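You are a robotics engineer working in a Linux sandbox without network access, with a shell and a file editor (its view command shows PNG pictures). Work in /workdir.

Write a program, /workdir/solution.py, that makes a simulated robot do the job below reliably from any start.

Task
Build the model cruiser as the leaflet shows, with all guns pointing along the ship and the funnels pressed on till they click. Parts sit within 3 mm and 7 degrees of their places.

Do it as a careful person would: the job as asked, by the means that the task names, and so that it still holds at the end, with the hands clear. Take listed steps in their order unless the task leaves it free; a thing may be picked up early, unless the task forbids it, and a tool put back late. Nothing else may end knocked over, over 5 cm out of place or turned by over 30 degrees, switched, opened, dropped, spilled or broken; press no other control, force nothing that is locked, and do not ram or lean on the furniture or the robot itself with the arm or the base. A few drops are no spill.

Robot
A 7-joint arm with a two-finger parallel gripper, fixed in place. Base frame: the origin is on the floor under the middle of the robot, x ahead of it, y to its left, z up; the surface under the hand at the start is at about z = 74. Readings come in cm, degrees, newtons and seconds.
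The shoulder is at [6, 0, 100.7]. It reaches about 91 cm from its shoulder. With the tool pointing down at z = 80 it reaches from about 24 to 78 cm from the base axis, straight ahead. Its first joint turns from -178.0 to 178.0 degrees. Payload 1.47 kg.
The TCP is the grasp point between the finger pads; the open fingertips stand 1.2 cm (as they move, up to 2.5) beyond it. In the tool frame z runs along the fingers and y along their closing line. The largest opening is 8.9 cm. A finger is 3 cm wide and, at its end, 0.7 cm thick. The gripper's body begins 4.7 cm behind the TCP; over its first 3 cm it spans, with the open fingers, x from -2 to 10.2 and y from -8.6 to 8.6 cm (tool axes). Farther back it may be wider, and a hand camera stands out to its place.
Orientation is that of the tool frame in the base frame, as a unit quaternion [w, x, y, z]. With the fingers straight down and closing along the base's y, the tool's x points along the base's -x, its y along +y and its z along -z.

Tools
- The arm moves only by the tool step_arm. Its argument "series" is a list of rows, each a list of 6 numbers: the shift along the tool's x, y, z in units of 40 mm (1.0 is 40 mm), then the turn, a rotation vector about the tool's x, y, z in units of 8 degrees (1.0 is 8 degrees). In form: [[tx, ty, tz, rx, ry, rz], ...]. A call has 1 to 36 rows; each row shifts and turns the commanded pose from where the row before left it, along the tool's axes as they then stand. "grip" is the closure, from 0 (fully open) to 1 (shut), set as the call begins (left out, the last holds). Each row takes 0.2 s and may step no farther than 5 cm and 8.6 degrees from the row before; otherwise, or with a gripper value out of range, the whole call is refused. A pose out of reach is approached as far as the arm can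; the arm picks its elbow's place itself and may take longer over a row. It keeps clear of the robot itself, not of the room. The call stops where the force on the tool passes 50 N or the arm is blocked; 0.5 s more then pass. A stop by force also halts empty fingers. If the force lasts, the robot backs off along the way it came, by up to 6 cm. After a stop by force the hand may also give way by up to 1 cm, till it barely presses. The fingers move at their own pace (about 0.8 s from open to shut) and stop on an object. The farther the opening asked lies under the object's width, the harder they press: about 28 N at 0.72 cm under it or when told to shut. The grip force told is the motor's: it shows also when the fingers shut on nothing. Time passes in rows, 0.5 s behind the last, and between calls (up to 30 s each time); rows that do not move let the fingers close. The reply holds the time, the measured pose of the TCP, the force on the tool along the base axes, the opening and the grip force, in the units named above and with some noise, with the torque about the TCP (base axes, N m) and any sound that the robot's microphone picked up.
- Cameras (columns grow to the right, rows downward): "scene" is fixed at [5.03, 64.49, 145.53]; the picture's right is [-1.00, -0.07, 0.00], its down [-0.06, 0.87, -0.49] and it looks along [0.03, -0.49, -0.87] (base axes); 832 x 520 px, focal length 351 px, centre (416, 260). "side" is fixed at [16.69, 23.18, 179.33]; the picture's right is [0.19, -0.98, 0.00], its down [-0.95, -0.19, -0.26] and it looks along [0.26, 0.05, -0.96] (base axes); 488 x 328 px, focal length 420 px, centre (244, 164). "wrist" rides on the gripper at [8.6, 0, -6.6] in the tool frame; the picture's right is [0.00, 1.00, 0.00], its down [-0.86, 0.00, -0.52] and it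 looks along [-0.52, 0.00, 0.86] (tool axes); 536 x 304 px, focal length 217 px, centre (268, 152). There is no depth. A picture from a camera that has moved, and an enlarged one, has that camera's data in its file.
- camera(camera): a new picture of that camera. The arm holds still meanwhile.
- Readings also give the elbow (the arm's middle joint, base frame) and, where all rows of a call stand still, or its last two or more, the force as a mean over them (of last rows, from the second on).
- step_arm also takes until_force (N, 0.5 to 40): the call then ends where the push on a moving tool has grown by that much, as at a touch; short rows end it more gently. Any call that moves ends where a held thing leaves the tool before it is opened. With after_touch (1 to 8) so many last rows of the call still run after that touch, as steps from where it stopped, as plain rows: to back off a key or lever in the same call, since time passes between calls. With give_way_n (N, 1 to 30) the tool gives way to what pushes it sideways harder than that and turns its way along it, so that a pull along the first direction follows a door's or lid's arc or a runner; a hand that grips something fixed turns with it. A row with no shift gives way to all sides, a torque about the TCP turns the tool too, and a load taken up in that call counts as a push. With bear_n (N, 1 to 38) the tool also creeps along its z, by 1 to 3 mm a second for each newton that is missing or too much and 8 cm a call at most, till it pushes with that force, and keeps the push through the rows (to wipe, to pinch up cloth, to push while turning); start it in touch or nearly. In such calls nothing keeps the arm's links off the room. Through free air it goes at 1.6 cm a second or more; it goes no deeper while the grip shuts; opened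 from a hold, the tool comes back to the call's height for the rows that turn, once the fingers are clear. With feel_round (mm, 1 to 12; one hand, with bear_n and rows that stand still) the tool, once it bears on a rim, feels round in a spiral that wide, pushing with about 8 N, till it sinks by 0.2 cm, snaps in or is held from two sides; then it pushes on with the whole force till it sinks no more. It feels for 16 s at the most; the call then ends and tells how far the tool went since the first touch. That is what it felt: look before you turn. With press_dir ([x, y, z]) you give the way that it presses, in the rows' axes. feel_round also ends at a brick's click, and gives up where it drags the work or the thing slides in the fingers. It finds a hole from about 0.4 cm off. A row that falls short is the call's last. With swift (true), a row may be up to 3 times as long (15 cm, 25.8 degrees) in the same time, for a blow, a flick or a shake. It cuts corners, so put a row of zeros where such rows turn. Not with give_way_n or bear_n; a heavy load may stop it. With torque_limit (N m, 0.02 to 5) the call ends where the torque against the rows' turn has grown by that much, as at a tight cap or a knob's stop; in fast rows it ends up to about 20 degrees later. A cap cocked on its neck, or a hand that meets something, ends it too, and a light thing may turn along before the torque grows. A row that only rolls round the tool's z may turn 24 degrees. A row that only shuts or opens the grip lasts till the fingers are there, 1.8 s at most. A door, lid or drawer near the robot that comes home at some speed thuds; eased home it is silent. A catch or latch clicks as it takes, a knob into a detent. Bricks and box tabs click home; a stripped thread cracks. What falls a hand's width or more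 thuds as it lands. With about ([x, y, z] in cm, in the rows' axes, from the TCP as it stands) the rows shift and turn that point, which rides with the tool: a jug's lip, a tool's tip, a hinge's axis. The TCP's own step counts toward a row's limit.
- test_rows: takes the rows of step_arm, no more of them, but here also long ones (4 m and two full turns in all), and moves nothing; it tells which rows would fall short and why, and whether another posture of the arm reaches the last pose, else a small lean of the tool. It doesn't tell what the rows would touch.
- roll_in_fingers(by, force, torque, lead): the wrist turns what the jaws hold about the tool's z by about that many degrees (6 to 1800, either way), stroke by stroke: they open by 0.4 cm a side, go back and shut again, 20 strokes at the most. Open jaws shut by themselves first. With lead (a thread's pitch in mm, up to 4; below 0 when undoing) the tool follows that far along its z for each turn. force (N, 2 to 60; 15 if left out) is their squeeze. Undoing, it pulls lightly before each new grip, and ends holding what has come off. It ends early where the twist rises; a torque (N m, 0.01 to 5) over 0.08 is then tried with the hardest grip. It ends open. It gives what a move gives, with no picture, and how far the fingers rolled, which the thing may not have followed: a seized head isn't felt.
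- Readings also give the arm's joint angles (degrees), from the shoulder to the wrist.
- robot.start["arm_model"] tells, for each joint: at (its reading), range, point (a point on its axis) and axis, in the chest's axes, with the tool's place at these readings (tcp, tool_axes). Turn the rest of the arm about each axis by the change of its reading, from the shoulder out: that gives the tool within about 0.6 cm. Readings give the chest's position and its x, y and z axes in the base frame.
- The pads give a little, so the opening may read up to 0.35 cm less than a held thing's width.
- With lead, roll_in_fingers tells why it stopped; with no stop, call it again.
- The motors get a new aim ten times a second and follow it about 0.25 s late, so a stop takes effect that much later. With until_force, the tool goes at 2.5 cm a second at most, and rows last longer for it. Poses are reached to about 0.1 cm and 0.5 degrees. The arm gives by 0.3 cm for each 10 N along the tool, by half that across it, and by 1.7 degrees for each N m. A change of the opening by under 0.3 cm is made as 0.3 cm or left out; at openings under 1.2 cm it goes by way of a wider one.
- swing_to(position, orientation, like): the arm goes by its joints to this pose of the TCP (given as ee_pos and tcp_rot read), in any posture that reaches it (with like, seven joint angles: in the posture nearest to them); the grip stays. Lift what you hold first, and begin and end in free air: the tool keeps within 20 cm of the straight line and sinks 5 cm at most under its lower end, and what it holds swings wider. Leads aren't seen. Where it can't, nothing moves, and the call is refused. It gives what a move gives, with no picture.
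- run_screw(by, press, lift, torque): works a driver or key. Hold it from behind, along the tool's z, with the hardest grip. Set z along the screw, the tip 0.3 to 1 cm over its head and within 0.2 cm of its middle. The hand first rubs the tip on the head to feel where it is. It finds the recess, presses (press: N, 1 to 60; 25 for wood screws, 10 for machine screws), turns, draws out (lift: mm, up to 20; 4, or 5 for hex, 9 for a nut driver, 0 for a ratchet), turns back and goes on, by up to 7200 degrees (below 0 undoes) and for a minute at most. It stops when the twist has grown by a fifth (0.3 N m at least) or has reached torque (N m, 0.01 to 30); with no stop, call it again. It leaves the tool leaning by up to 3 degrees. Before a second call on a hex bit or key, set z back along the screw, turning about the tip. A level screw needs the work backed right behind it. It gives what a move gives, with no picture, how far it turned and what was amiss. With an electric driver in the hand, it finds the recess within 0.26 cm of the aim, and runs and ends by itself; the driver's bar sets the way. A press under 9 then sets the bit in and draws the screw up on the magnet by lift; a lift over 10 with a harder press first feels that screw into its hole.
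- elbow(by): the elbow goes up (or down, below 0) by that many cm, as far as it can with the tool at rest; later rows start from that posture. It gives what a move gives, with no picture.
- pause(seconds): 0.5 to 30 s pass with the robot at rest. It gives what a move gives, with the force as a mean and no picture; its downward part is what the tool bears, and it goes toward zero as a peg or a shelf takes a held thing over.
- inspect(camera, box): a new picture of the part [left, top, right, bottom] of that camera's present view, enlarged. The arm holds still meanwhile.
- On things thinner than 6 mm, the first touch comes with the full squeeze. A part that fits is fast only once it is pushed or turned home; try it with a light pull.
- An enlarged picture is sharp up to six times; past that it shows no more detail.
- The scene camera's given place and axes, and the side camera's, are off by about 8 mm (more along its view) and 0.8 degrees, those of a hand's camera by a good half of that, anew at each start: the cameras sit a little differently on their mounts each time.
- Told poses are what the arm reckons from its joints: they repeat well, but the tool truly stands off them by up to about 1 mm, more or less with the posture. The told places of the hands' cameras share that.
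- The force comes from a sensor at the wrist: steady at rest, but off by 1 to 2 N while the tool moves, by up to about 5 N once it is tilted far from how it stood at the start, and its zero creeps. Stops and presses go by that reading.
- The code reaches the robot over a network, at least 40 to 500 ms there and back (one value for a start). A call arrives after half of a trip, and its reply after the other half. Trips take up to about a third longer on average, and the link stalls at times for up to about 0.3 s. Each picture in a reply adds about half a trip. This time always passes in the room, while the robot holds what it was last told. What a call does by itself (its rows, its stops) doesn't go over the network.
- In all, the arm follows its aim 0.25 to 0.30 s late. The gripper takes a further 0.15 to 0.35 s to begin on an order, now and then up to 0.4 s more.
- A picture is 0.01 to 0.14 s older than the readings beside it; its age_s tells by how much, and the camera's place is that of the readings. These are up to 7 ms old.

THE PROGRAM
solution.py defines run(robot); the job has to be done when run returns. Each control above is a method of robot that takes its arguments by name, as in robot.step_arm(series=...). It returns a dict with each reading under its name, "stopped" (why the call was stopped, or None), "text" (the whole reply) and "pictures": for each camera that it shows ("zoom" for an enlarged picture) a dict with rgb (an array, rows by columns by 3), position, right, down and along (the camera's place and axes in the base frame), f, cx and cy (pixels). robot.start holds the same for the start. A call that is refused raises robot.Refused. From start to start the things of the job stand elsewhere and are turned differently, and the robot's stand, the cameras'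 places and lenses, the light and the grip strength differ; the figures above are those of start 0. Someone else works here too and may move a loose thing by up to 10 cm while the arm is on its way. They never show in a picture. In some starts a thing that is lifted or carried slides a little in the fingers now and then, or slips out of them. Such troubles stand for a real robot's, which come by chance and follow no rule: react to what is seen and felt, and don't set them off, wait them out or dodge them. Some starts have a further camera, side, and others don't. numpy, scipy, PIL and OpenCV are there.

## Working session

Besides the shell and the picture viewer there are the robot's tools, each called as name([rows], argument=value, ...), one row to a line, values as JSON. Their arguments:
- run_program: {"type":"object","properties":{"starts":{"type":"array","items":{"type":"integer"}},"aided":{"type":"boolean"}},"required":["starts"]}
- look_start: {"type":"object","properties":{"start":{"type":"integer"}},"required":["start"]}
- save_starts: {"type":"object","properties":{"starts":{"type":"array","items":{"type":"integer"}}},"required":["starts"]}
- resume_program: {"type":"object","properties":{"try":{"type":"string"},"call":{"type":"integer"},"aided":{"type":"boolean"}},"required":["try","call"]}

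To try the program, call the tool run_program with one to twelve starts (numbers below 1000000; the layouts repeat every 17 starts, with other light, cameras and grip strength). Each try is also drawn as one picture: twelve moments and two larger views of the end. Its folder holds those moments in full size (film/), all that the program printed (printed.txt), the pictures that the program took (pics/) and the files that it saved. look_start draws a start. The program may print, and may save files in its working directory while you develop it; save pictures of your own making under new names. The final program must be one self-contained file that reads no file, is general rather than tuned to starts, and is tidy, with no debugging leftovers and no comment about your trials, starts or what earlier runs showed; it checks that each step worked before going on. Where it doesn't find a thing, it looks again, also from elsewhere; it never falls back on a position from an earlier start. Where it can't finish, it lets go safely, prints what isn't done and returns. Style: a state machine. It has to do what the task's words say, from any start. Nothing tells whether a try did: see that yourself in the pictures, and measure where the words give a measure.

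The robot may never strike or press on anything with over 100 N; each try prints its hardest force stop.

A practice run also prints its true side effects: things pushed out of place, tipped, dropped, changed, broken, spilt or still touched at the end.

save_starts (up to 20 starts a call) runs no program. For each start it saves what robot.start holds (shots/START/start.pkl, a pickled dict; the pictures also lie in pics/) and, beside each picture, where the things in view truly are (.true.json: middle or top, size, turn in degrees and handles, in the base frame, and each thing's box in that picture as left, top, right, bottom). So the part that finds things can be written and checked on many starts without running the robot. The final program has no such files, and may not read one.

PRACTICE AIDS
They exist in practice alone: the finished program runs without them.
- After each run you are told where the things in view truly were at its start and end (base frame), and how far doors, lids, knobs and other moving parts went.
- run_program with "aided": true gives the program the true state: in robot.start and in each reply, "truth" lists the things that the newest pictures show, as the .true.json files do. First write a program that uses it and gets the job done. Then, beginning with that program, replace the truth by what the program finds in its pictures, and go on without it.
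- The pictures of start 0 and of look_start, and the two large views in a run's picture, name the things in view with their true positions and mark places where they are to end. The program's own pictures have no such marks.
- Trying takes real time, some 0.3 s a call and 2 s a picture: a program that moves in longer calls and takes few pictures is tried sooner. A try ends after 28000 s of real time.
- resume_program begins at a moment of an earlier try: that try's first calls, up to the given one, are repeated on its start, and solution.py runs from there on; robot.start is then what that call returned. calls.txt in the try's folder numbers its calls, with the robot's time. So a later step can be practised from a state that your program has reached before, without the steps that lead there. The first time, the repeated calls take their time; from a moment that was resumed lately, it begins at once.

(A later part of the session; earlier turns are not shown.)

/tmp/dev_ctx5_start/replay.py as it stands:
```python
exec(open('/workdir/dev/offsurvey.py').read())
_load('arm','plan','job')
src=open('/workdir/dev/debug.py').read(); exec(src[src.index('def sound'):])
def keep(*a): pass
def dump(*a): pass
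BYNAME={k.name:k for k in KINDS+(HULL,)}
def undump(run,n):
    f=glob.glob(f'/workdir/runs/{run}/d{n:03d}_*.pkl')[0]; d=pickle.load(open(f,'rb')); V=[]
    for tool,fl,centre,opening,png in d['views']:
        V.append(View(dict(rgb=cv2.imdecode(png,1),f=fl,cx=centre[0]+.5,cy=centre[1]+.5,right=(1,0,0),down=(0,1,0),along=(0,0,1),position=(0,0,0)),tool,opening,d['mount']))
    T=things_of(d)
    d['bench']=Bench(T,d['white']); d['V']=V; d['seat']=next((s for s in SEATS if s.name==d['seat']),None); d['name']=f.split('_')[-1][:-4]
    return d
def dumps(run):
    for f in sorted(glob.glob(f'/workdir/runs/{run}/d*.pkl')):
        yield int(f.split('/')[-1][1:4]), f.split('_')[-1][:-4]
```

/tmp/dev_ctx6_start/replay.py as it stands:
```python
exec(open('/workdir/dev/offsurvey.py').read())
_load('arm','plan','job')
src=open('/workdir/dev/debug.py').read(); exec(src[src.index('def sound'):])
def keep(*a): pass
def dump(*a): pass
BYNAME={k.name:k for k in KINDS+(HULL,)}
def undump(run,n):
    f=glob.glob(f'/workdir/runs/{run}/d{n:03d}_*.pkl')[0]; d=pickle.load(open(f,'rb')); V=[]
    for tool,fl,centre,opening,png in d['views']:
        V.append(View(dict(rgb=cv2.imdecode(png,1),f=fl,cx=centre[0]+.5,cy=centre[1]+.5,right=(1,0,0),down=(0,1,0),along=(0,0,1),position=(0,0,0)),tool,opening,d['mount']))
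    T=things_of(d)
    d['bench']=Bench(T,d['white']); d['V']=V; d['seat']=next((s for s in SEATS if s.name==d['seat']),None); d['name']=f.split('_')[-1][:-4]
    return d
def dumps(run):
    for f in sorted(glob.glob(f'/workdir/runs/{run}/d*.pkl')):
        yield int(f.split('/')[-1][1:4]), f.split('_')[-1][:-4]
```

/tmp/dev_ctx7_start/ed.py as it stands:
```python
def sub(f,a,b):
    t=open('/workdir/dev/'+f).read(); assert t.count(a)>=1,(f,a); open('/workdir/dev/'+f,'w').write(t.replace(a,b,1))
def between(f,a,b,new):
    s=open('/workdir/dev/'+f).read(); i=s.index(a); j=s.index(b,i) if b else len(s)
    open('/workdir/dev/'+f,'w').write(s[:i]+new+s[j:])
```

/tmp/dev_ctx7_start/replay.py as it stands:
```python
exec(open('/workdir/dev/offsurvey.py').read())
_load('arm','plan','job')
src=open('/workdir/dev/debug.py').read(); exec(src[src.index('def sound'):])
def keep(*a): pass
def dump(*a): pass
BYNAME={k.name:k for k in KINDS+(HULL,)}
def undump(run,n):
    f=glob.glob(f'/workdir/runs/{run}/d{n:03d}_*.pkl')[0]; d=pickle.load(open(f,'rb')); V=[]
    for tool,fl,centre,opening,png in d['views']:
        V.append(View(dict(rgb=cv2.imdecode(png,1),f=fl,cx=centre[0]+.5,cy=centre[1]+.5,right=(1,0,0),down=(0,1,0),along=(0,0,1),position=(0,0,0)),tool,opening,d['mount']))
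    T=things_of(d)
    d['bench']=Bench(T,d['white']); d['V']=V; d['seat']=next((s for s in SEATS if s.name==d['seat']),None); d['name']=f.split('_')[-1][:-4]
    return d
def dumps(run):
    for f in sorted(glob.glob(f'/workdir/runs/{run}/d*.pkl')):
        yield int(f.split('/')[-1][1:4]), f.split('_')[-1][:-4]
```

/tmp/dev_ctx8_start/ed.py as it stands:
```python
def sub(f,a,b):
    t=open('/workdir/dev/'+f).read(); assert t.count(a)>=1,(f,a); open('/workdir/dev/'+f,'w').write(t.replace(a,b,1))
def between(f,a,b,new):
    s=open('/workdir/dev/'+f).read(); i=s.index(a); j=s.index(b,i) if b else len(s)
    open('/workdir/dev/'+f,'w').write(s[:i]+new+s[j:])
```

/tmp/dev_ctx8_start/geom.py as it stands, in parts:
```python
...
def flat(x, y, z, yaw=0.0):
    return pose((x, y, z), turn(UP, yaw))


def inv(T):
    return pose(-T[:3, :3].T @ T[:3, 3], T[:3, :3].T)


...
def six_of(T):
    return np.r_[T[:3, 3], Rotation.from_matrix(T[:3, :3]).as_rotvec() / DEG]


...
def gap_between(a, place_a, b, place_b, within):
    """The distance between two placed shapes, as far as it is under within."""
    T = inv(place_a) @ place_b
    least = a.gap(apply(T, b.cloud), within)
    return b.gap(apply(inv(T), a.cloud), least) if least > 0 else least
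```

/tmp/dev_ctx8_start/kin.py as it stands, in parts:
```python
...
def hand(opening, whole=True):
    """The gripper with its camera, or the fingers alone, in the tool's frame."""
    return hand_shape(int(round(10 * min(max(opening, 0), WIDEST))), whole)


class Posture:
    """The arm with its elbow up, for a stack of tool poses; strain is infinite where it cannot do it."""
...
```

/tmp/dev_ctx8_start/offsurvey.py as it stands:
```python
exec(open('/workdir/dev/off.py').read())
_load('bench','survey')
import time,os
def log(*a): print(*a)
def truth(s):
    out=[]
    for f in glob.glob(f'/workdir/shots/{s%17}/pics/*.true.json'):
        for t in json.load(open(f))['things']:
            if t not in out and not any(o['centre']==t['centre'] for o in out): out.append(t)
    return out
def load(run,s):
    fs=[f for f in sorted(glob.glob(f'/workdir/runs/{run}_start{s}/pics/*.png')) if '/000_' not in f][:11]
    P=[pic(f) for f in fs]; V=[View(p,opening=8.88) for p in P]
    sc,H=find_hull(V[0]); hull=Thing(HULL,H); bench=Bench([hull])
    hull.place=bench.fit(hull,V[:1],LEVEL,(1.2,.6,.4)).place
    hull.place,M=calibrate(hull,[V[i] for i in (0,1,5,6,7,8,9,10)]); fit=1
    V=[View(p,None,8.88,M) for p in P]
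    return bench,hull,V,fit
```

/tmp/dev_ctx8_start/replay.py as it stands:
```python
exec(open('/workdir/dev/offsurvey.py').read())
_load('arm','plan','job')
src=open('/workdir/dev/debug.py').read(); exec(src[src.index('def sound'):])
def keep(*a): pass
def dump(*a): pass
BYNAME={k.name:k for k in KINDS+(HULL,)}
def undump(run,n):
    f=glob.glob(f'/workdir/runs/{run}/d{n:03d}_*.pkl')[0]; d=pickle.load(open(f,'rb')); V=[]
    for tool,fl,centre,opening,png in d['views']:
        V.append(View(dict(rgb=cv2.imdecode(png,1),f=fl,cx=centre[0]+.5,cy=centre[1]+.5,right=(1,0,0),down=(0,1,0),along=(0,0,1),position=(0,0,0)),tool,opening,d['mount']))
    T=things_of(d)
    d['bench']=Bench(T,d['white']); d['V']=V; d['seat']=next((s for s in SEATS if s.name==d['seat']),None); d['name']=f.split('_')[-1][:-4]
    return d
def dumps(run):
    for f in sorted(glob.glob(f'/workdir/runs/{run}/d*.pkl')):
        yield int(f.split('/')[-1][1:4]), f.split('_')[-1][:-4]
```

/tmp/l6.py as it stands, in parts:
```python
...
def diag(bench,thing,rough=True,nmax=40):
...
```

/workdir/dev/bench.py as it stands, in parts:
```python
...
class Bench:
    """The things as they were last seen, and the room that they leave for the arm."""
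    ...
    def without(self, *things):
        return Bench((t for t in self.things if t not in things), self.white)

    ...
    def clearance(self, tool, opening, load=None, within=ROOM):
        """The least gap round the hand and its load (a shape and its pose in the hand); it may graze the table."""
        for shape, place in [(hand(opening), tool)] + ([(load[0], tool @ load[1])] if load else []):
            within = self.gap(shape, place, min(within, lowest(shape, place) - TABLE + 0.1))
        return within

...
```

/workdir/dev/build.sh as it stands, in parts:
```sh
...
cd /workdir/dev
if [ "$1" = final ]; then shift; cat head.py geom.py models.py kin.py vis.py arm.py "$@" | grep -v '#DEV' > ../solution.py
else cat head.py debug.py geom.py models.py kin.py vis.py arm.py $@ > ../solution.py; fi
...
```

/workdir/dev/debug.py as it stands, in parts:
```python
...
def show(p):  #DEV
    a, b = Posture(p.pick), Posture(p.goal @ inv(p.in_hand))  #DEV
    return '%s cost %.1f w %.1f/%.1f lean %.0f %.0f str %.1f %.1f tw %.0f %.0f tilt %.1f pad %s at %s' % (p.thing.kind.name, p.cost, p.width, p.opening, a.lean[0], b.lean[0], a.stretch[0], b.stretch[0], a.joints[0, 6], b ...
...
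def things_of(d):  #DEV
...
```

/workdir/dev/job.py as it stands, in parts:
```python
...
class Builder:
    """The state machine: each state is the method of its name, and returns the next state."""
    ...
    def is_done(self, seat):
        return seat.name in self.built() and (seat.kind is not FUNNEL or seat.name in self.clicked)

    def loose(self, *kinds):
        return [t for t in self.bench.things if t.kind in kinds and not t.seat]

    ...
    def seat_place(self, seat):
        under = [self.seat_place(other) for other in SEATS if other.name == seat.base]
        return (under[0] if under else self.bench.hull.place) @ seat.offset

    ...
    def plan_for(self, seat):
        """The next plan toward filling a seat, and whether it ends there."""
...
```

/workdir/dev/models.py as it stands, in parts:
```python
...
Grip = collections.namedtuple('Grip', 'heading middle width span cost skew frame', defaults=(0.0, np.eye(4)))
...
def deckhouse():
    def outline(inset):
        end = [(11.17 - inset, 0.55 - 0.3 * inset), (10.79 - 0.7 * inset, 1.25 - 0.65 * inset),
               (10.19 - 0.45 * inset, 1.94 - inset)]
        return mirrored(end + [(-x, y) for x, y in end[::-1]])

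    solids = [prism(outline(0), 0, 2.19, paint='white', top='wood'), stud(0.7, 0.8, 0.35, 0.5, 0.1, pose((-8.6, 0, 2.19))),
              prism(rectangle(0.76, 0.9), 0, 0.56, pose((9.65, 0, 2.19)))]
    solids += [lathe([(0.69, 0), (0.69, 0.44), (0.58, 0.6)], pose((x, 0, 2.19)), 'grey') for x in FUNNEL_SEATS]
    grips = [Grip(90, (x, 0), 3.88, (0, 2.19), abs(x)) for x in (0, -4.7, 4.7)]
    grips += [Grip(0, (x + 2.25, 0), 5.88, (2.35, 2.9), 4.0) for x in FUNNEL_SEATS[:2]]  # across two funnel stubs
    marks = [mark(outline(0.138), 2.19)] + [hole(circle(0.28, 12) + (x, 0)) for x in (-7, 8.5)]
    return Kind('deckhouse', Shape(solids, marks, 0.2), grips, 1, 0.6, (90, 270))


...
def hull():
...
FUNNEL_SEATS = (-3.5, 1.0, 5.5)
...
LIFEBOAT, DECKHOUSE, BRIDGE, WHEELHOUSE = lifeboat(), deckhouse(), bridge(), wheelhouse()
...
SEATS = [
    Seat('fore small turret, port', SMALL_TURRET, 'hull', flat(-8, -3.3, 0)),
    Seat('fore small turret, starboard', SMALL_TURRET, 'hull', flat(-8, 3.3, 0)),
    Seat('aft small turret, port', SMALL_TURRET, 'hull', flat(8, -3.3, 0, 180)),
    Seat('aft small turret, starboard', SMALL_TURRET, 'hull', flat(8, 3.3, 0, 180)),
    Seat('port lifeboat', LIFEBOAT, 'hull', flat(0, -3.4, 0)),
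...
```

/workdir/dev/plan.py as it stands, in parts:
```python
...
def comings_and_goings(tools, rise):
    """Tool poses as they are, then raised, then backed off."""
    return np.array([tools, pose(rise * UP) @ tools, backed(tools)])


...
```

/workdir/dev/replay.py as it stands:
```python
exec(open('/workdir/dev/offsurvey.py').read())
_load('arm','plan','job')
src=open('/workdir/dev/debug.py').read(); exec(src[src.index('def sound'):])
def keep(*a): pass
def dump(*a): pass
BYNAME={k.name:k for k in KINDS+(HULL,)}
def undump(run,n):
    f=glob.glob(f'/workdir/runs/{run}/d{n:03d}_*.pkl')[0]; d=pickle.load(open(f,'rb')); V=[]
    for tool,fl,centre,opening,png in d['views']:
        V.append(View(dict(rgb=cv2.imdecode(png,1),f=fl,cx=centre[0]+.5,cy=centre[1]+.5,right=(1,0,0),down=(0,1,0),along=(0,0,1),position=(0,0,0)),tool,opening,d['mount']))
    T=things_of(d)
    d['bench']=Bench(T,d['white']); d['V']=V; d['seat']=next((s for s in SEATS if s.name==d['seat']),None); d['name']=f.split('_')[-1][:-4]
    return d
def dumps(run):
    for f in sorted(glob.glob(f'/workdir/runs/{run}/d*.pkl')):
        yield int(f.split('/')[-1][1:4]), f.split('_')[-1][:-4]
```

```bash
cd /workdir && cp -r dev /tmp/dev_ctx9_start
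cat > /tmp/e.py <<'E'
exec(open('dev/ed.py').read())
sub('models.py',"""    grips += [Grip(0, (x + 2.25, 0), 5.88, (2.35, 2.9), 4.0) for x in FUNNEL_SEATS[:2]]  # across two funnel stubs
""","""    grips += [Grip(90, (0, 0), 3.88, (1.4, 2.19), 1.0)]  # above the boats
    grips += [Grip(0, (x + 2.25, 0), 5.88, (2.25, 2.7), 7.0) for x in FUNNEL_SEATS[:2]]  # across two funnel stubs
""")
E
python3 /tmp/e.py; dev/b
cat > /tmp/td.py <<'E'
exec(open('/workdir/dev/replay.py').read())
import sys
def log(*a): pass
seen=set()
for run in sorted(glob.glob('/workdir/runs/0[23]*_start*'))[::-1]:
    n=int(run.split('start')[1])%17
    if n in seen or run.split('/')[-1][:3] in ('028','031'): continue
    for f in sorted(glob.glob(run+'/c0*.pkl')):
        d=pickle.load(open(f,'rb'))
        try:
            B=Builder.__new__(Builder); B.bench=Bench(things_of(d),d['white']); B.spots=d['spots']; B.tries=collections.Counter(); B.clicked=d['clicked']; B.given_up=set()
        except Exception as e: break
        B.seat=seat=next((s for s in SEATS if not B.is_done(s)),None)
        if seat and seat.name==sys.argv[1]:
            t0=time.time(); plan,final=B.plan_for(seat); seen.add(n)
            print(n,run.split('/')[-1],plan and show(plan),final,'%.1fs'%(time.time()-t0),flush=True); break
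E
python3 /tmp/td.py deckhouse
```

```text
2303 ../solution.py
7 032_start75 deckhouse cost 7.0 w 5.9/7.6 lean 0 0 str 48.9 59.7 tw -8 -1 tilt 0.0 pad [ 0.  -3.3  4.3] at [45.891 39.522 75.445] True 0.8s
6 032_start74 deckhouse cost 8.1 w 5.9/7.6 lean 7 7 str 49.4 60.8 tw 16 7 tilt 0.0 pad [-1.5  1.2  4.3] at [43.769 45.186 75.428] True 0.7s
5 032_start73 deckhouse cost 1.3 w 3.9/5.6 lean 0 0 str 44.4 59.6 tw -93 -88 tilt 0.0 pad [0.  0.  3.8] at [43.737 35.852 75.296] True 0.4s
4 032_start72 deckhouse cost 1.3 w 3.9/5.6 lean 0 0 str 45.3 59.8 tw -72 -82 tilt 0.0 pad [0.  0.  3.8] at [39.483 40.935 75.474] True 0.3s
3 032_start71 deckhouse cost 7.0 w 5.9/7.6 lean 0 0 str 49.3 59.7 tw 3 3 tilt 0.0 pad [-0.   1.3  4.3] at [42.791 43.221 75.39 ] True 0.7s
2 032_start70 deckhouse cost 7.2 w 5.9/7.6 lean 0 0 str 50.5 61.3 tw -9 -1 tilt 0.0 pad [-0.   1.3  4.3] at [49.615 38.651 75.424] True 0.7s
1 032_start69 deckhouse cost 9.2 w 5.9/7.6 lean 15 15 str 50.1 62.0 tw -3 16 tilt 0.0 pad [-1.8 -3.3  4.3] at [42.078 51.795 75.38 ] True 0.2s
0 032_start68 deckhouse cost 1.4 w 3.9/5.6 lean 0 0 str 39.5 55.3 tw -101 -86 tilt 0.0 pad [0.  0.  3.8] at [37.412 34.977 75.451] True 0.3s
13 030_start64 deckhouse cost 7.0 w 5.9/7.6 lean 0 0 str 45.0 55.4 tw 17 8 tilt 0.0 pad [-0.   1.3  4.3] at [34.662 43.474 75.43 ] True 0.7s
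10 030_start61 deckhouse cost 1.3 w 3.9/5.6 lean 1 0 str 45.0 59.9 tw -89 -85 tilt 0.0 pad [0.  0.  3.8] at [42.898 37.798 75.397] True 0.4s
9 030_start60 deckhouse cost 7.0 w 5.9/7.6 lean 0 0 str 44.7 55.4 tw 11 8 tilt 0.0 pad [-0.   1.3  4.3] at [36.945 41.791 75.424] True 0.8s
8 030_start59 deckhouse cost 7.4 w 5.9/7.6 lean 0 0 str 32.7 43.2 tw -6 0 tilt 0.0 pad [ 0.  -3.3  4.3] at [45.877 -2.743 75.391] True 0.8s
16 027_start50 deckhouse cost 7.0 w 5.9/7.6 lean 0 0 str 48.8 60.2 tw 9 7 tilt 0.0 pad [-0.   1.3  4.3] at [38.621 45.779 75.336] True 1.1s
14 027_start48 deckhouse cost 1.6 w 3.9/4.8 lean 0 0 str 46.6 59.7 tw -76 -88 tilt 0.0 pad [0.  0.  3.8] at [41.925 40.589 75.44 ] True 1.1s
12 027_start46 deckhouse cost 11.0 w 5.9/7.6 lean 0 0 str 44.0 44.7 tw 1 32 tilt 0.0 pad [0.  3.3 4.3] at [46.156 32.095 75.431] False 5.8s
11 027_start45 deckhouse cost 1.3 w 3.9/5.6 lean 0 0 str 46.4 60.0 tw -75 -84 tilt 0.0 pad [0.  0.  3.8] at [39.813 42.138 75.376] True 0.5s
15 025_start32 deckhouse cost 1.4 w 3.9/5.6 lean 0 0 str 38.8 53.3 tw -89 -89 tilt 0.0 pad [0.  0.  3.8] at [38.491 33.024 75.409] True 0.4s
```

```bash
cd /workdir && cat > /tmp/td2.py <<'E'
exec(open('/workdir/dev/replay.py').read())
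import sys
def log(*a): pass
for run in '032_start75 032_start74 032_start71 032_start70 030_start64 030_start60 030_start59 027_start50 027_start46 032_start69'.split():
    for f in sorted(glob.glob('/workdir/runs/'+run+'/c0*.pkl')):
        d=pickle.load(open(f,'rb'))
        B=Builder.__new__(Builder); B.bench=Bench(things_of(d),d['white']); B.spots=d['spots']; B.tries=collections.Counter(); B.clicked=d['clicked']; B.given_up=set()
        B.seat=seat=next((s for s in SEATS if not B.is_done(s)),None)
        if seat and seat.name=='deckhouse':
            t=B.loose(DECKHOUSE)[0]; b=B.bench.without(t)
            print(run,'in hull frame',six_of(inv(b.hull.place)@t.place).round(1))
            for x in (0,-4.7,4.7):
              for z in (3.8,2.8):
                for fl in (0,180):
                    tool=t.place@flat(x,0,z,fl)@np.diag([-1.,1,-1,1])
                    g=[(round(gap_between(hand(4.8),tool,o.shape,o.place,2.0),2),o.kind.name) for o in b.things]
                    goal=B.seat_place(seat)@flat(x,0,z,fl)@np.diag([-1.,1,-1,1]); P=Posture(comings_and_goings(goal,2.2))
                    if x==0 and z==3.8 or x and z==2.8: print('   ',x,z,fl,min(g),'goal strain',P.strain.max().round(1),P.stretch.max().round(1),'clear',round(b.clearance(goal,4.7),2))
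            break
E
python3 /tmp/td2.py
```

```text
032_start75 in hull frame [  2.8 -10.4  -7.    0.2  -0.3   5.2]
    0 3.8 0 (np.float64(-0.85), 'lifeboat') goal strain 0.0 60.6 clear 0.1
    0 3.8 180 (np.float64(-0.85), 'lifeboat') goal strain 0.0 60.6 clear 0.1
    -4.7 2.8 0 (np.float64(-0.92), 'hull') goal strain 0.0 60.7 clear 0.5
    -4.7 2.8 180 (np.float64(-0.92), 'hull') goal strain 0.0 60.7 clear 0.5
    4.7 2.8 0 (np.float64(-1.33), 'hull') goal strain 0.0 60.4 clear 0.5
    4.7 2.8 180 (np.float64(-1.33), 'hull') goal strain 0.0 60.4 clear 0.5
032_start74 in hull frame [ -0.1 -11.1  -7.   -0.    0.   -5.2]
    0 3.8 0 (np.float64(-0.52), 'lifeboat') goal strain 1.1 63.8 clear 0.1
    0 3.8 180 (np.float64(-0.52), 'lifeboat') goal strain 1.1 63.8 clear 0.1
    -4.7 2.8 0 (np.float64(-0.95), 'hull') goal strain inf 64.2 clear 0.5
    -4.7 2.8 180 (np.float64(-0.95), 'hull') goal strain inf 64.2 clear 0.5
    4.7 2.8 0 (np.float64(-0.46), 'hull') goal strain 0.7 63.3 clear 0.5
    4.7 2.8 180 (np.float64(-0.46), 'hull') goal strain 0.7 63.3 clear 0.5
032_start71 in hull frame [-2.1 -9.9 -7.  -0.1 -0.2  2.8]
    0 3.8 0 (np.float64(-1.11), 'lifeboat') goal strain 0.0 60.5 clear 0.1
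    0 3.8 180 (np.float64(-1.11), 'lifeboat') goal strain 0.0 60.5 clear 0.1
    -4.7 2.8 0 (np.float64(-1.26), 'hull') goal strain 0.0 60.6 clear 0.5
    -4.7 2.8 180 (np.float64(-1.26), 'hull') goal strain 0.0 60.6 clear 0.5
    4.7 2.8 0 (np.float64(-1.35), 'hull') goal strain 0.0 60.3 clear 0.5
    4.7 2.8 180 (np.float64(-1.35), 'hull') goal strain 0.0 60.3 clear 0.5
032_start70 in hull frame [  2.1 -10.1  -6.9  -0.   -0.    5.6]
    0 3.8 0 (np.float64(-1.06), 'lifeboat') goal strain 0.1 62.2 clear 0.1
    0 3.8 180 (np.float64(-1.06), 'lifeboat') goal strain 0.1 62.2 clear 0.1
    -4.7 2.8 0 (np.float64(-1.0), 'hull') goal strain 0.1 62.0 clear 0.5
    -4.7 2.8 180 (np.float64(-1.0), 'hull') goal strain 0.1 62.0 clear 0.5
    4.7 2.8 0 (np.float64(-1.41), 'hull') goal strain 0.1 62.3 clear 0.5
    4.7 2.8 180 (np.float64(-1.41), 'hull') goal strain 0.1 62.3 clear 0.5
030_start64 in hull frame [ -3.  -10.5  -7.   -0.2   0.   -4.2]
    0 3.8 0 (np.float64(-0.71), 'lifeboat') goal strain 0.0 56.1 clear 0.1
    0 3.8 180 (np.float64(-0.71), 'lifeboat') goal strain 0.0 56.1 clear 0.1
    -4.7 2.8 0 (np.float64(-1.25), 'hull') goal strain 0.0 56.6 clear 0.5
    -4.7 2.8 180 (np.float64(-1.25), 'hull') goal strain 0.0 56.6 clear 0.5
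    4.7 2.8 0 (np.float64(-0.92), 'hull') goal strain 0.0 55.5 clear 0.5
    4.7 2.8 180 (np.float64(-0.92), 'hull') goal strain 0.0 55.5 clear 0.5
030_start60 in hull frame [ -0.2 -10.1  -7.   -0.    0.2  -1.9]
    0 3.8 0 (np.float64(-1.2), 'lifeboat') goal strain 0.0 56.1 clear 0.1
    0 3.8 180 (np.float64(-1.2), 'lifeboat') goal strain 0.0 56.1 clear 0.1
    -4.7 2.8 0 (np.float64(-1.31), 'hull') goal strain 0.0 56.6 clear 0.5
    -4.7 2.8 180 (np.float64(-1.31), 'hull') goal strain 0.0 56.6 clear 0.5
    4.7 2.8 0 (np.float64(-1.22), 'hull') goal strain 0.0 55.5 clear 0.5
    4.7 2.8 180 (np.float64(-1.22), 'hull') goal strain 0.0 55.5 clear 0.5
030_start59 in hull frame [ 6.  -9.9 -7.  -0.   0.1 -2.7]
    0 3.8 0 (np.float64(-0.78), 'small turret') goal strain 0.0 44.5 clear 0.1
    0 3.8 180 (np.float64(-0.78), 'small turret') goal strain 0.0 44.5 clear 0.1
    -4.7 2.8 0 (np.float64(-1.27), 'hull') goal strain 0.0 44.7 clear 0.5
    -4.7 2.8 180 (np.float64(-1.27), 'hull') goal strain 0.0 44.7 clear 0.5
    4.7 2.8 0 (np.float64(-1.2), 'hull') goal strain 0.0 44.1 clear 0.5
    4.7 2.8 180 (np.float64(-1.2), 'hull') goal strain 0.0 44.1 clear 0.5
027_start50 in hull frame [ -1.8 -11.1  -7.1   0.2   0.1   1.7]
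    0 3.8 0 (np.float64(-0.38), 'lifeboat') goal strain 0.0 60.9 clear 0.1
    0 3.8 180 (np.float64(-0.38), 'lifeboat') goal strain 0.0 60.9 clear 0.1
    -4.7 2.8 0 (np.float64(-0.63), 'hull') goal strain 0.0 61.4 clear 0.5
    -4.7 2.8 180 (np.float64(-0.63), 'hull') goal strain 0.0 61.4 clear 0.5
    4.7 2.8 0 (np.float64(-0.85), 'hull') goal strain 0.0 60.4 clear 0.5
    4.7 2.8 180 (np.float64(-0.85), 'hull') goal strain 0.0 60.4 clear 0.5
027_start46 in hull frame [ -1.9 -10.5  -6.9   0.1   0.4 176.2]
    0 3.8 0 (np.float64(-0.93), 'lifeboat') goal strain 0.0 56.1 clear 0.1
    0 3.8 180 (np.float64(-0.93), 'lifeboat') goal strain 0.0 56.1 clear 0.1
    -4.7 2.8 0 (np.float64(-0.93), 'hull') goal strain 0.0 55.5 clear 0.5
    -4.7 2.8 180 (np.float64(-0.93), 'hull') goal strain 0.0 55.5 clear 0.5
    4.7 2.8 0 (np.float64(-1.24), 'hull') goal strain 0.0 56.6 clear 0.5
    4.7 2.8 180 (np.float64(-1.24), 'hull') goal strain 0.0 56.6 clear 0.5
032_start69 in hull frame [  5.7 -11.2  -7.   -0.1   0.1  11.6]
    0 3.8 0 (np.float64(-0.02), 'hull') goal strain inf 69.1 clear 0.1
    0 3.8 180 (np.float64(-0.02), 'hull') goal strain inf 69.1 clear 0.1
    -4.7 2.8 0 (np.float64(-0.04), 'hull') goal strain inf 70.2 clear 0.5
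    -4.7 2.8 180 (np.float64(-0.04), 'hull') goal strain inf 70.2 clear 0.5
    4.7 2.8 0 (np.float64(-1.17), 'hull') goal strain inf 67.8 clear 0.5
    4.7 2.8 180 (np.float64(-1.17), 'hull') goal strain inf 67.8 clear 0.5
```

```bash
cd /workdir && awk '/GIVEN UP deckhouse/{f=1} f' runs/032_start69/log.txt | grep -v "cand" | cut -c1-200 | sed -n 1,150p
```

```text
 302.1 GIVEN UP deckhouse
 302.1 STATE CHOOSE deckhouse 642
 303.0 PLAN mast cost 2.8 w 0.7/2.4 lean 30 30 str 56.4 61.4 tw -116 -34 tilt 0.0 pad [-3.7 -0.   7.9] at [59.89 31.22 80.51] True
 303.0 STATE APPROACH fore mast 642
 303.0    . [56.03 47.93 99.67] w 2.4 0.1 F [ 0.4  0.2 -0.3] j [ 53.  41. -23.  59.  28.  74. 119.]  
 303.1    . [61.55 28.41 96.63] w 2.4 0.1 F [ 0.8  0.4 -0.1] j [  11.   36.    8.   70.   25.   81. -108.]  
 303.1    . [61.37 28.34 87.39] w 2.4 0.0 F [ 0.7  0.4 -0.2] j [  11.   40.    8.   79.   25.   69. -112.]  
 303.1    . [61.37 28.34 87.38] w 2.4 0.1 F [ 0.6  0.3 -0.3] j [  11.   40.    8.   79.   25.   69. -112.]  
 303.1    . [61.37 28.34 87.37] w 2.4 0.1 F [ 0.7  0.4 -0.3] j [  11.   40.    8.   79.   25.   69. -112.]  
 303.2 SEEN 0.499 0.857 [-0.04  0.01  0.   -0.22  0.47  0.   -0.  ]
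 303.2    kept 99
 303.2 STATE GRASP fore mast 648
 303.2    . [60.87 29.48 85.3 ] w 2.4 0.1 F [ 0.7  0.5 -0.3] j [  12.   41.    9.   80.   26.   67. -112.]  
 303.2    . [60.27 30.59 83.12] w 2.4 0.1 F [ 0.7  0.3 -0.3] j [  13.   42.    9.   83.   26.   63. -113.]  
 303.2    . [60.27 30.57 83.13] w 0.68 27.6 F [ 0.8  0.3 -0.2] j [  13.   42.    9.   83.   26.   63. -113.]  
 303.2 GRIP 0.68 0.69 27.6 [ 0.02 -0.04  0.06]
 303.2    . [60.28 30.58 86.63] w 0.68 27.6 F [ 0.5  0.5 -0.5] j [  13.   40.   10.   81.   25.   67. -111.]  
 303.2 STATE CARRY fore mast 652
 303.3    . [37.49 72.38 94.82] w 0.68 27.3 F [ 0.4  0.5 -0.4] j [ 62.  50.   4.  58.  13.  46. -31.]  
 303.3 STATE ALIGN fore mast 653
 303.3    . [37.51 72.36 94.82] w 0.68 28.0 F [ 0.4  0.5 -0.6] j [ 62.  50.   4.  58.  13.  46. -31.]  
 303.3    dump 72
 309.2 HELD mast 0.594 [-0.01  0.01  0.   -0.02  0.63 -0.07  0.  ]
 309.8 SHIP 0.79 [ 0.05  0.02 -0.05  0.02 -0.09  0.08  0.01]
 309.9 BASE 0.885 [-0.01  0.02 -0.01 -0.03 -0.04  0.08  0.  ]
 309.9    kept 100
 309.9 ERROR 0.117 [ 0.07  0.08  3.06  0.01 -1.   -0.13]
 309.9    . [37.63 72.45 91.71] w 0.68 27.4 F [ 0.3  0.6 -0.3] j [ 64.  52.   1.  58.  15.  44. -32.]  
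 309.9 STATE ALIGN fore mast 657
 309.9    . [37.62 72.45 91.78] w 0.68 27.7 F [ 0.3  0.5 -0.3] j [ 64.  52.   1.  58.  15.  44. -32.]  
 309.9    dump 73
 315.9 HELD mast 0.608 [-0.01  0.01 -0.    0.02  0.56 -0.11  0.  ]
 316.4 SHIP 0.793 [ 0.04  0.03 -0.02 -0.08 -0.08  0.05  0.02]
 316.5 BASE 0.873 [-0.02  0.02 -0.02 -0.01 -0.08  0.09  0.01]
 316.5    kept 101
 316.5 ERROR 0.063 [-0.04 -0.05 -0.02 -0.04  0.02 -0.06]
 316.5 LEFT [-0.06  0.03]
 316.5 STATE LOWER fore mast 660
 316.5    . [37.56 72.39 89.7 ] w 0.68 27.9 F [0.4 2.3 3. ] j [ 63.  52.   2.  61.  15.  40. -33.]  
 316.5 DOWN 0.004 [0.4 2.3 3. ] False 
 316.5 STATE RELEASE fore mast 661
 316.5    . [37.59 72.35 89.4 ] w 1.0 0.1 F [ 0.4  0.6 -0.2] j [ 63.  53.   2.  60.  15.  41. -33.]  
 316.5    . [37.59 72.35 89.4 ] w 1.0 0.1 F [ 0.4  0.4 -0.2] j [ 63.  53.   2.  60.  15.  41. -33.]  
 316.5    . [37.59 72.35 89.4 ] w 1.48 0.0 F [ 0.4  0.5 -0.1] j [ 63.  53.   2.  60.  15.  41. -33.]  
 316.5    . [37.5  69.92 93.76] w 1.48 0.1 F [ 0.3  0.6 -0.4] j [ 62.  44.   2.  68.  15.  42. -33.]  
 316.5 STATE CHECK fore mast 665
 316.5    . [37.47 69.93 93.8 ] w 1.48 0.0 F [ 0.4  0.7 -0.4] j [ 62.  44.   2.  68.  15.  42. -33.]  
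 316.6    dump 74
 317.3 SHIP 0.84 [ 0.03  0.06 -0.   -0.04  0.03  0.11 -0.  ]
 317.4 BASE 0.939 [-0.01  0.    0.01 -0.   -0.02  0.06 -0.  ]
 317.6 CHECK fore mast False 0.503 [ 0.07  0.03 -0.01 -1.    1.14 -0.   -0.  ] [0.08 1.51]
 317.6    kept 102
 317.6    . [36.95 68.21 97.87] w 1.48 0.1 F [ 0.3  0.4 -0.4] j [ 65.  46.  -3.  55.   9.  60. -21.]  
 317.6    . [36.94 68.23 97.92] w 1.48 0.0 F [ 0.4  0.3 -0.2] j [ 65.  46.  -3.  55.   9.  60. -22.]  
 317.7    dump 75
 318.4 SHIP 0.837 [ 0.05  0.01 -0.05 -0.06 -0.    0.07  0.  ]
 318.6 BASE 0.918 [-0.01  0.    0.02 -0.03 -0.03  0.06 -0.  ]
 318.7 CHECK fore mast False 0.591 [ 0.14  0.04  0.   -4.11 -0.97 -1.36 -0.01] [0.15 4.23]
 318.8    kept 103
 318.8 WRONG fore mast
 318.8    . [ 31.47  56.45 106.03] w 1.48 0.0 F [ 0.4 -0.1  0.1] j [ 68.  33.  -4.  56.   2.  91. -17.]  
 318.8 STATE SEARCH fore mast 673
 318.8    . [ 40.62  65.8  100.84] w 1.48 0.0 F [ 0.3  0.4 -0.2] j [ 52.  46.   6.  52.  22.  66. -62.]  
 318.8    . [ 40.61  65.8  100.79] w 1.48 0.0 F [ 0.4  0.6 -0.3] j [ 52.  46.   6.  52.  22.  66. -62.]  
 318.9    . [ 38.64  64.97 100.58] w 1.48 0.0 F [ 0.5  0.3 -0.3] j [ 69.  51. -23.  40.  28.  80. 137.]  
 318.9    . [ 38.64  64.97 100.57] w 1.48 0.0 F [ 0.4  0.4 -0.2] j [ 69.  51. -23.  40.  28.  80. 137.]  
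 318.9    . [ 31.14  68.4  100.7 ] w 1.48 0.1 F [ 0.2  0.5 -0.5] j [ 89.  36. -22.  73.  -6.  49.  41.]  
 318.9    . [ 31.14  68.4  100.68] w 1.48 0.0 F [ 0.1  0.6 -0.5] j [ 89.  36. -22.  73.  -6.  49.  41.]  
 318.9    dump 76
 329.0 SEARCHED ['mast']
 329.0 STATE SEARCH fore mast 682
 329.0    . [ 25.85  72.05 104.64] w 1.48 0.0 F [-0.1  0.3 -0.5] j [ 90.  41. -19.  58.  -6.  58.  39.]  
 329.0    . [ 25.83  72.06 104.68] w 1.48 0.1 F [-0.1  0.4 -0.5] j [ 90.  41. -19.  58.  -6.  58.  39.]  
 329.0    . [ 15.62  61.75 105.81] w 1.48 0.0 F [-0.1  0.4 -0.3] j [ 97.  16. -15.  88.  -8.  60.  37.]  
 329.0    . [ 15.67  61.77 105.8 ] w 1.48 0.1 F [ 0.   0.6 -0.4] j [ 97.  16. -15.  87.  -8.  60.  37.]  
 329.1    . [ 30.29  45.61 105.76] w 1.48 0.0 F [ 0.   0.5 -0.3] j [ 86.  -8. -20. 116. -11.  52.  24.]  
 329.1    . [ 30.27  45.66 105.77] w 1.48 0.0 F [-0.1  0.5 -0.5] j [ 86.  -8. -20. 116. -11.  52.  25.]  
 329.1    . [ 44.75  29.82 105.84] w 1.48 0.0 F [-0.1  0.4 -0.3] j [ 80. -17. -38. 122. -14.  52.  11.]  
 329.1    . [ 44.74  29.85 105.84] w 1.48 0.1 F [ 0.   0.4 -0.3] j [ 80. -17. -38. 122. -15.  52.  11.]  
 329.1    . [ 44.75  29.81 106.09] w 1.48 0.0 F [0.2 0.2 0.1] j [ 80.   3. -43.  99.   2.  79.  -1.]  
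 329.1    . [ 44.75  29.77 106.09] w 1.48 0.0 F [ 0.1  0.2 -0.1] j [ 55.   2. -18.  99.   0.  79.  -0.]  
 329.2    . [ 59.64  43.32 105.86] w 1.48 0.1 F [ 0.1  0.5 -0.2] j [ 50.  28. -16.  71.   9.  61.  -4.]  
 329.2    . [ 59.64  43.31 105.86] w 1.48 0.1 F [ 0.2  0.4 -0.2] j [ 50.  28. -16.  71.   9.  61.  -4.]  
 329.2    . [ 44.82  59.46 105.85] w 1.48 0.1 F [ 0.1  0.4 -0.3] j [ 66.  35. -12.  61.   2.  66.  16.]  
 329.2    . [ 44.82  59.46 105.85] w 1.48 0.0 F [ 0.1  0.5 -0.3] j [ 66.  35. -12.  61.   2.  66.  16.]  
 329.2    dump 77
 335.4    found
 335.4 SEARCHED []
 335.4 STATE STUDY fore mast 702
 335.5 NO ROUTE True
 335.5 NO ROUTE True
 335.5 NO ROUTE True
 335.5 STATE CHOOSE fore mast 702
 335.7 FETCH mast None None False
 335.8 PLAN mast cost 2.8 w 0.7/2.4 lean 29 30 str 54.5 61.4 tw -92 -34 tilt 0.0 pad [-3.7  0.   7.9] at [63.29 34.61 80.51] True
 335.8 STATE APPROACH fore mast 702
 335.8    . [ 44.82  59.48 105.77] w 2.4 0.1 F [-0.2  0.5 -0.4] j [ 66.  35. -12.  61.   2.  66.  16.]  
 335.9    . [63.35 31.49 87.51] w 2.4 0.1 F [ 0.2  0.5 -0.3] j [ 22.  34.  -0.  90.  36.  50. -91.]  
 335.9    . [63.33 31.49 87.51] w 2.4 0.1 F [ 0.1  0.5 -0.3] j [ 22.  34.  -0.  90.  36.  50. -91.]  
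 335.9    . [63.33 31.49 87.5 ] w 2.4 0.0 F [ 0.1  0.4 -0.3] j [ 22.  34.  -0.  90.  36.  50. -91.]  
 335.9 SEEN 0.505 0.741 [ 0.   -0.02  0.    0.49 -0.24  0.   -0.  ]
 335.9    kept 104
 335.9 STATE GRASP fore mast 707
 335.9    . [63.26 32.59 85.31] w 2.4 0.0 F [ 0.1  0.5 -0.8] j [ 22.  36.   1.  90.  38.  47. -92.]  
 335.9    . [63.29 33.88 83.08] w 2.4 0.0 F [ 0.1  0.6 -0.6] j [ 23.  39.   2.  90.  39.  44. -92.]  
 335.9    . [63.31 33.84 83.12] w 0.68 27.5 F [ 0.2  0.6 -0.4] j [ 23.  39.   2.  90.  39.  44. -92.]  
 335.9 GRIP 0.68 0.69 27.5 [ 0.01 -0.03  0.04]
 335.9    . [63.27 33.85 86.64] w 0.68 27.8 F [-0.1  0.7 -0.7] j [ 23.  36.   1.  89.  37.  48. -90.]  
 335.9 STATE CARRY fore mast 711
 336.0    . [37.77 72.28 94.54] w 0.68 27.7 F [ 1.9 -0.9  0.2] j [ 66.  50.  -4.  57.  19.  46. -34.]  
 336.0 STATE ALIGN fore mast 712
 336.0    . [37.76 72.32 94.55] w 0.68 27.5 F [ 2.4 -1.5  0. ] j [ 66.  50.  -4.  57.  19.  46. -34.]  
 336.1    dump 78
 342.0 HELD mast 0.663 [ 0.    0.02  0.02 -0.02  0.09 -0.03  0.  ]
 342.5 SHIP 0.775 [ 0.06  0.02 -0.04  0.01 -0.02  0.07  0.01]
 342.6 BASE 0.85 [-0.02  0.02 -0.02 -0.06 -0.05  0.08  0.  ]
 342.6    kept 105
 342.6 ERROR 0.239 [-0.23 -0.08  2.78 -0.32  0.11 -0.04]
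 342.6    . [37.91 72.41 92.26] w 0.68 27.6 F [ 5.1 -2.8  3.3] j [ 66.  51.  -3.  59.  20.  43. -34.]  
 342.6 STATE ALIGN fore mast 716
 342.6    . [37.9  72.41 92.22] w 0.68 27.6 F [ 5.1 -2.8  3.3] j [ 66.  51.  -3.  59.  20.  43. -34.]  
 342.7    dump 79
 348.7 HELD mast 0.596 [-0.02 -0.06  0.02  0.3  -1.28  1.35 -0.01]
 349.2 SHIP 0.777 [ 0.02  0.03 -0.03  0.   -0.03  0.03  0.01]
 349.3 BASE 0.843 [-0.02  0.02 -0.01 -0.03 -0.05  0.08  0.01]
 349.3    kept 106
 349.3 ERROR 0.285 [-0.28 -0.05  0.43  0.95  0.34 -1.36]
 349.3    . [37.84 72.4  91.97] w 0.68 27.4 F [ 7.6 -2.8  4.8] j [ 65.  50.  -2.  62.  20.  40. -36.]  
 349.3    . [37.77 72.35 91.97] w 0.68 27.5 F [ 9.1 -2.   4. ] j [ 66.  50.  -2.  62.  20.  40. -36.]  
 349.3    . [37.5  72.44 91.91] w 0.68 27.4 F [ 8.2 -3.1  4.2] j [ 66.  50.  -2.  62.  20.  40. -36.]  
 349.3    . [37.53 72.47 91.9 ] w 0.68 27.5 F [ 7.4 -3.2  4.5] j [ 66.  50.  -2.  62.  20.  40. -36.]  
 349.3 LEFT [0.06 0.01]
 349.3 STATE LOWER fore mast 723
 349.4    . [37.69 72.37 91.46] w 0.68 27.8 F [ 2.9 -1.9 -0.1] j [ 65.  50.  -2.  63.  20.  39. -36.] stopped in row 10: the force on the tool changed by as much as was asked; the commanded pose now l
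 349.4 DOWN 1.787 [ 2.9 -1.9 -0.1] True 
 349.4    . [37.68 72.36 91.48] w 0.68 27.7 F [ 3.1 -1.7 -2.1] j [ 66.  50.  -2.  62.  20.  39. -36.]  
 349.4 STATE ALIGN fore mast 725
 349.4    . [37.67 72.37 91.5 ] w 0.68 27.5 F [ 3.  -1.7 -1.8] j [ 66.  50.  -2.  62.  20.  40. -36.]  
 349.4    dump 80
 355.2 HELD mast 0.62 [ 0.01 -0.06  0.03  0.26 -0.74  1.18 -0.02]
 355.7 SHIP 0.816 [-0.24  0.1  -0.04 -0.07  0.1   0.49 -0.  ]
 355.8 BASE 0.868 [-0.02  0.02 -0.02 -0.02 -0.03  0.02  0.01]
 355.9    kept 107
 355.9 ERROR 0.406 [-0.32 -0.25 -0.26 -0.81  0.11 -0.75]
 355.9    . [37.55 72.44 91.82] w 0.68 27.9 F [ 4.2 -1.4 -2.2] j [ 65.  50.  -2.  61.  20.  41. -36.]  
 355.9 STATE ALIGN fore mast 729
 355.9    . [37.55 72.45 91.84] w 0.68 28.0 F [ 4.1 -1.4 -1.8] j [ 65.  50.  -2.  61.  20.  41. -36.]  
 355.9    dump 81
 361.9 HELD mast 0.586 [ 0.01 -0.06  0.03  0.26 -1.24  1.18 -0.02]
 362.4 SHIP 0.8 [-0.07 -0.01 -0.05 -0.13  0.08  0.11  0.  ]
```

```bash
cd /workdir && dev/ks 032_start69 3 99-104
```

```text
(no output)
```

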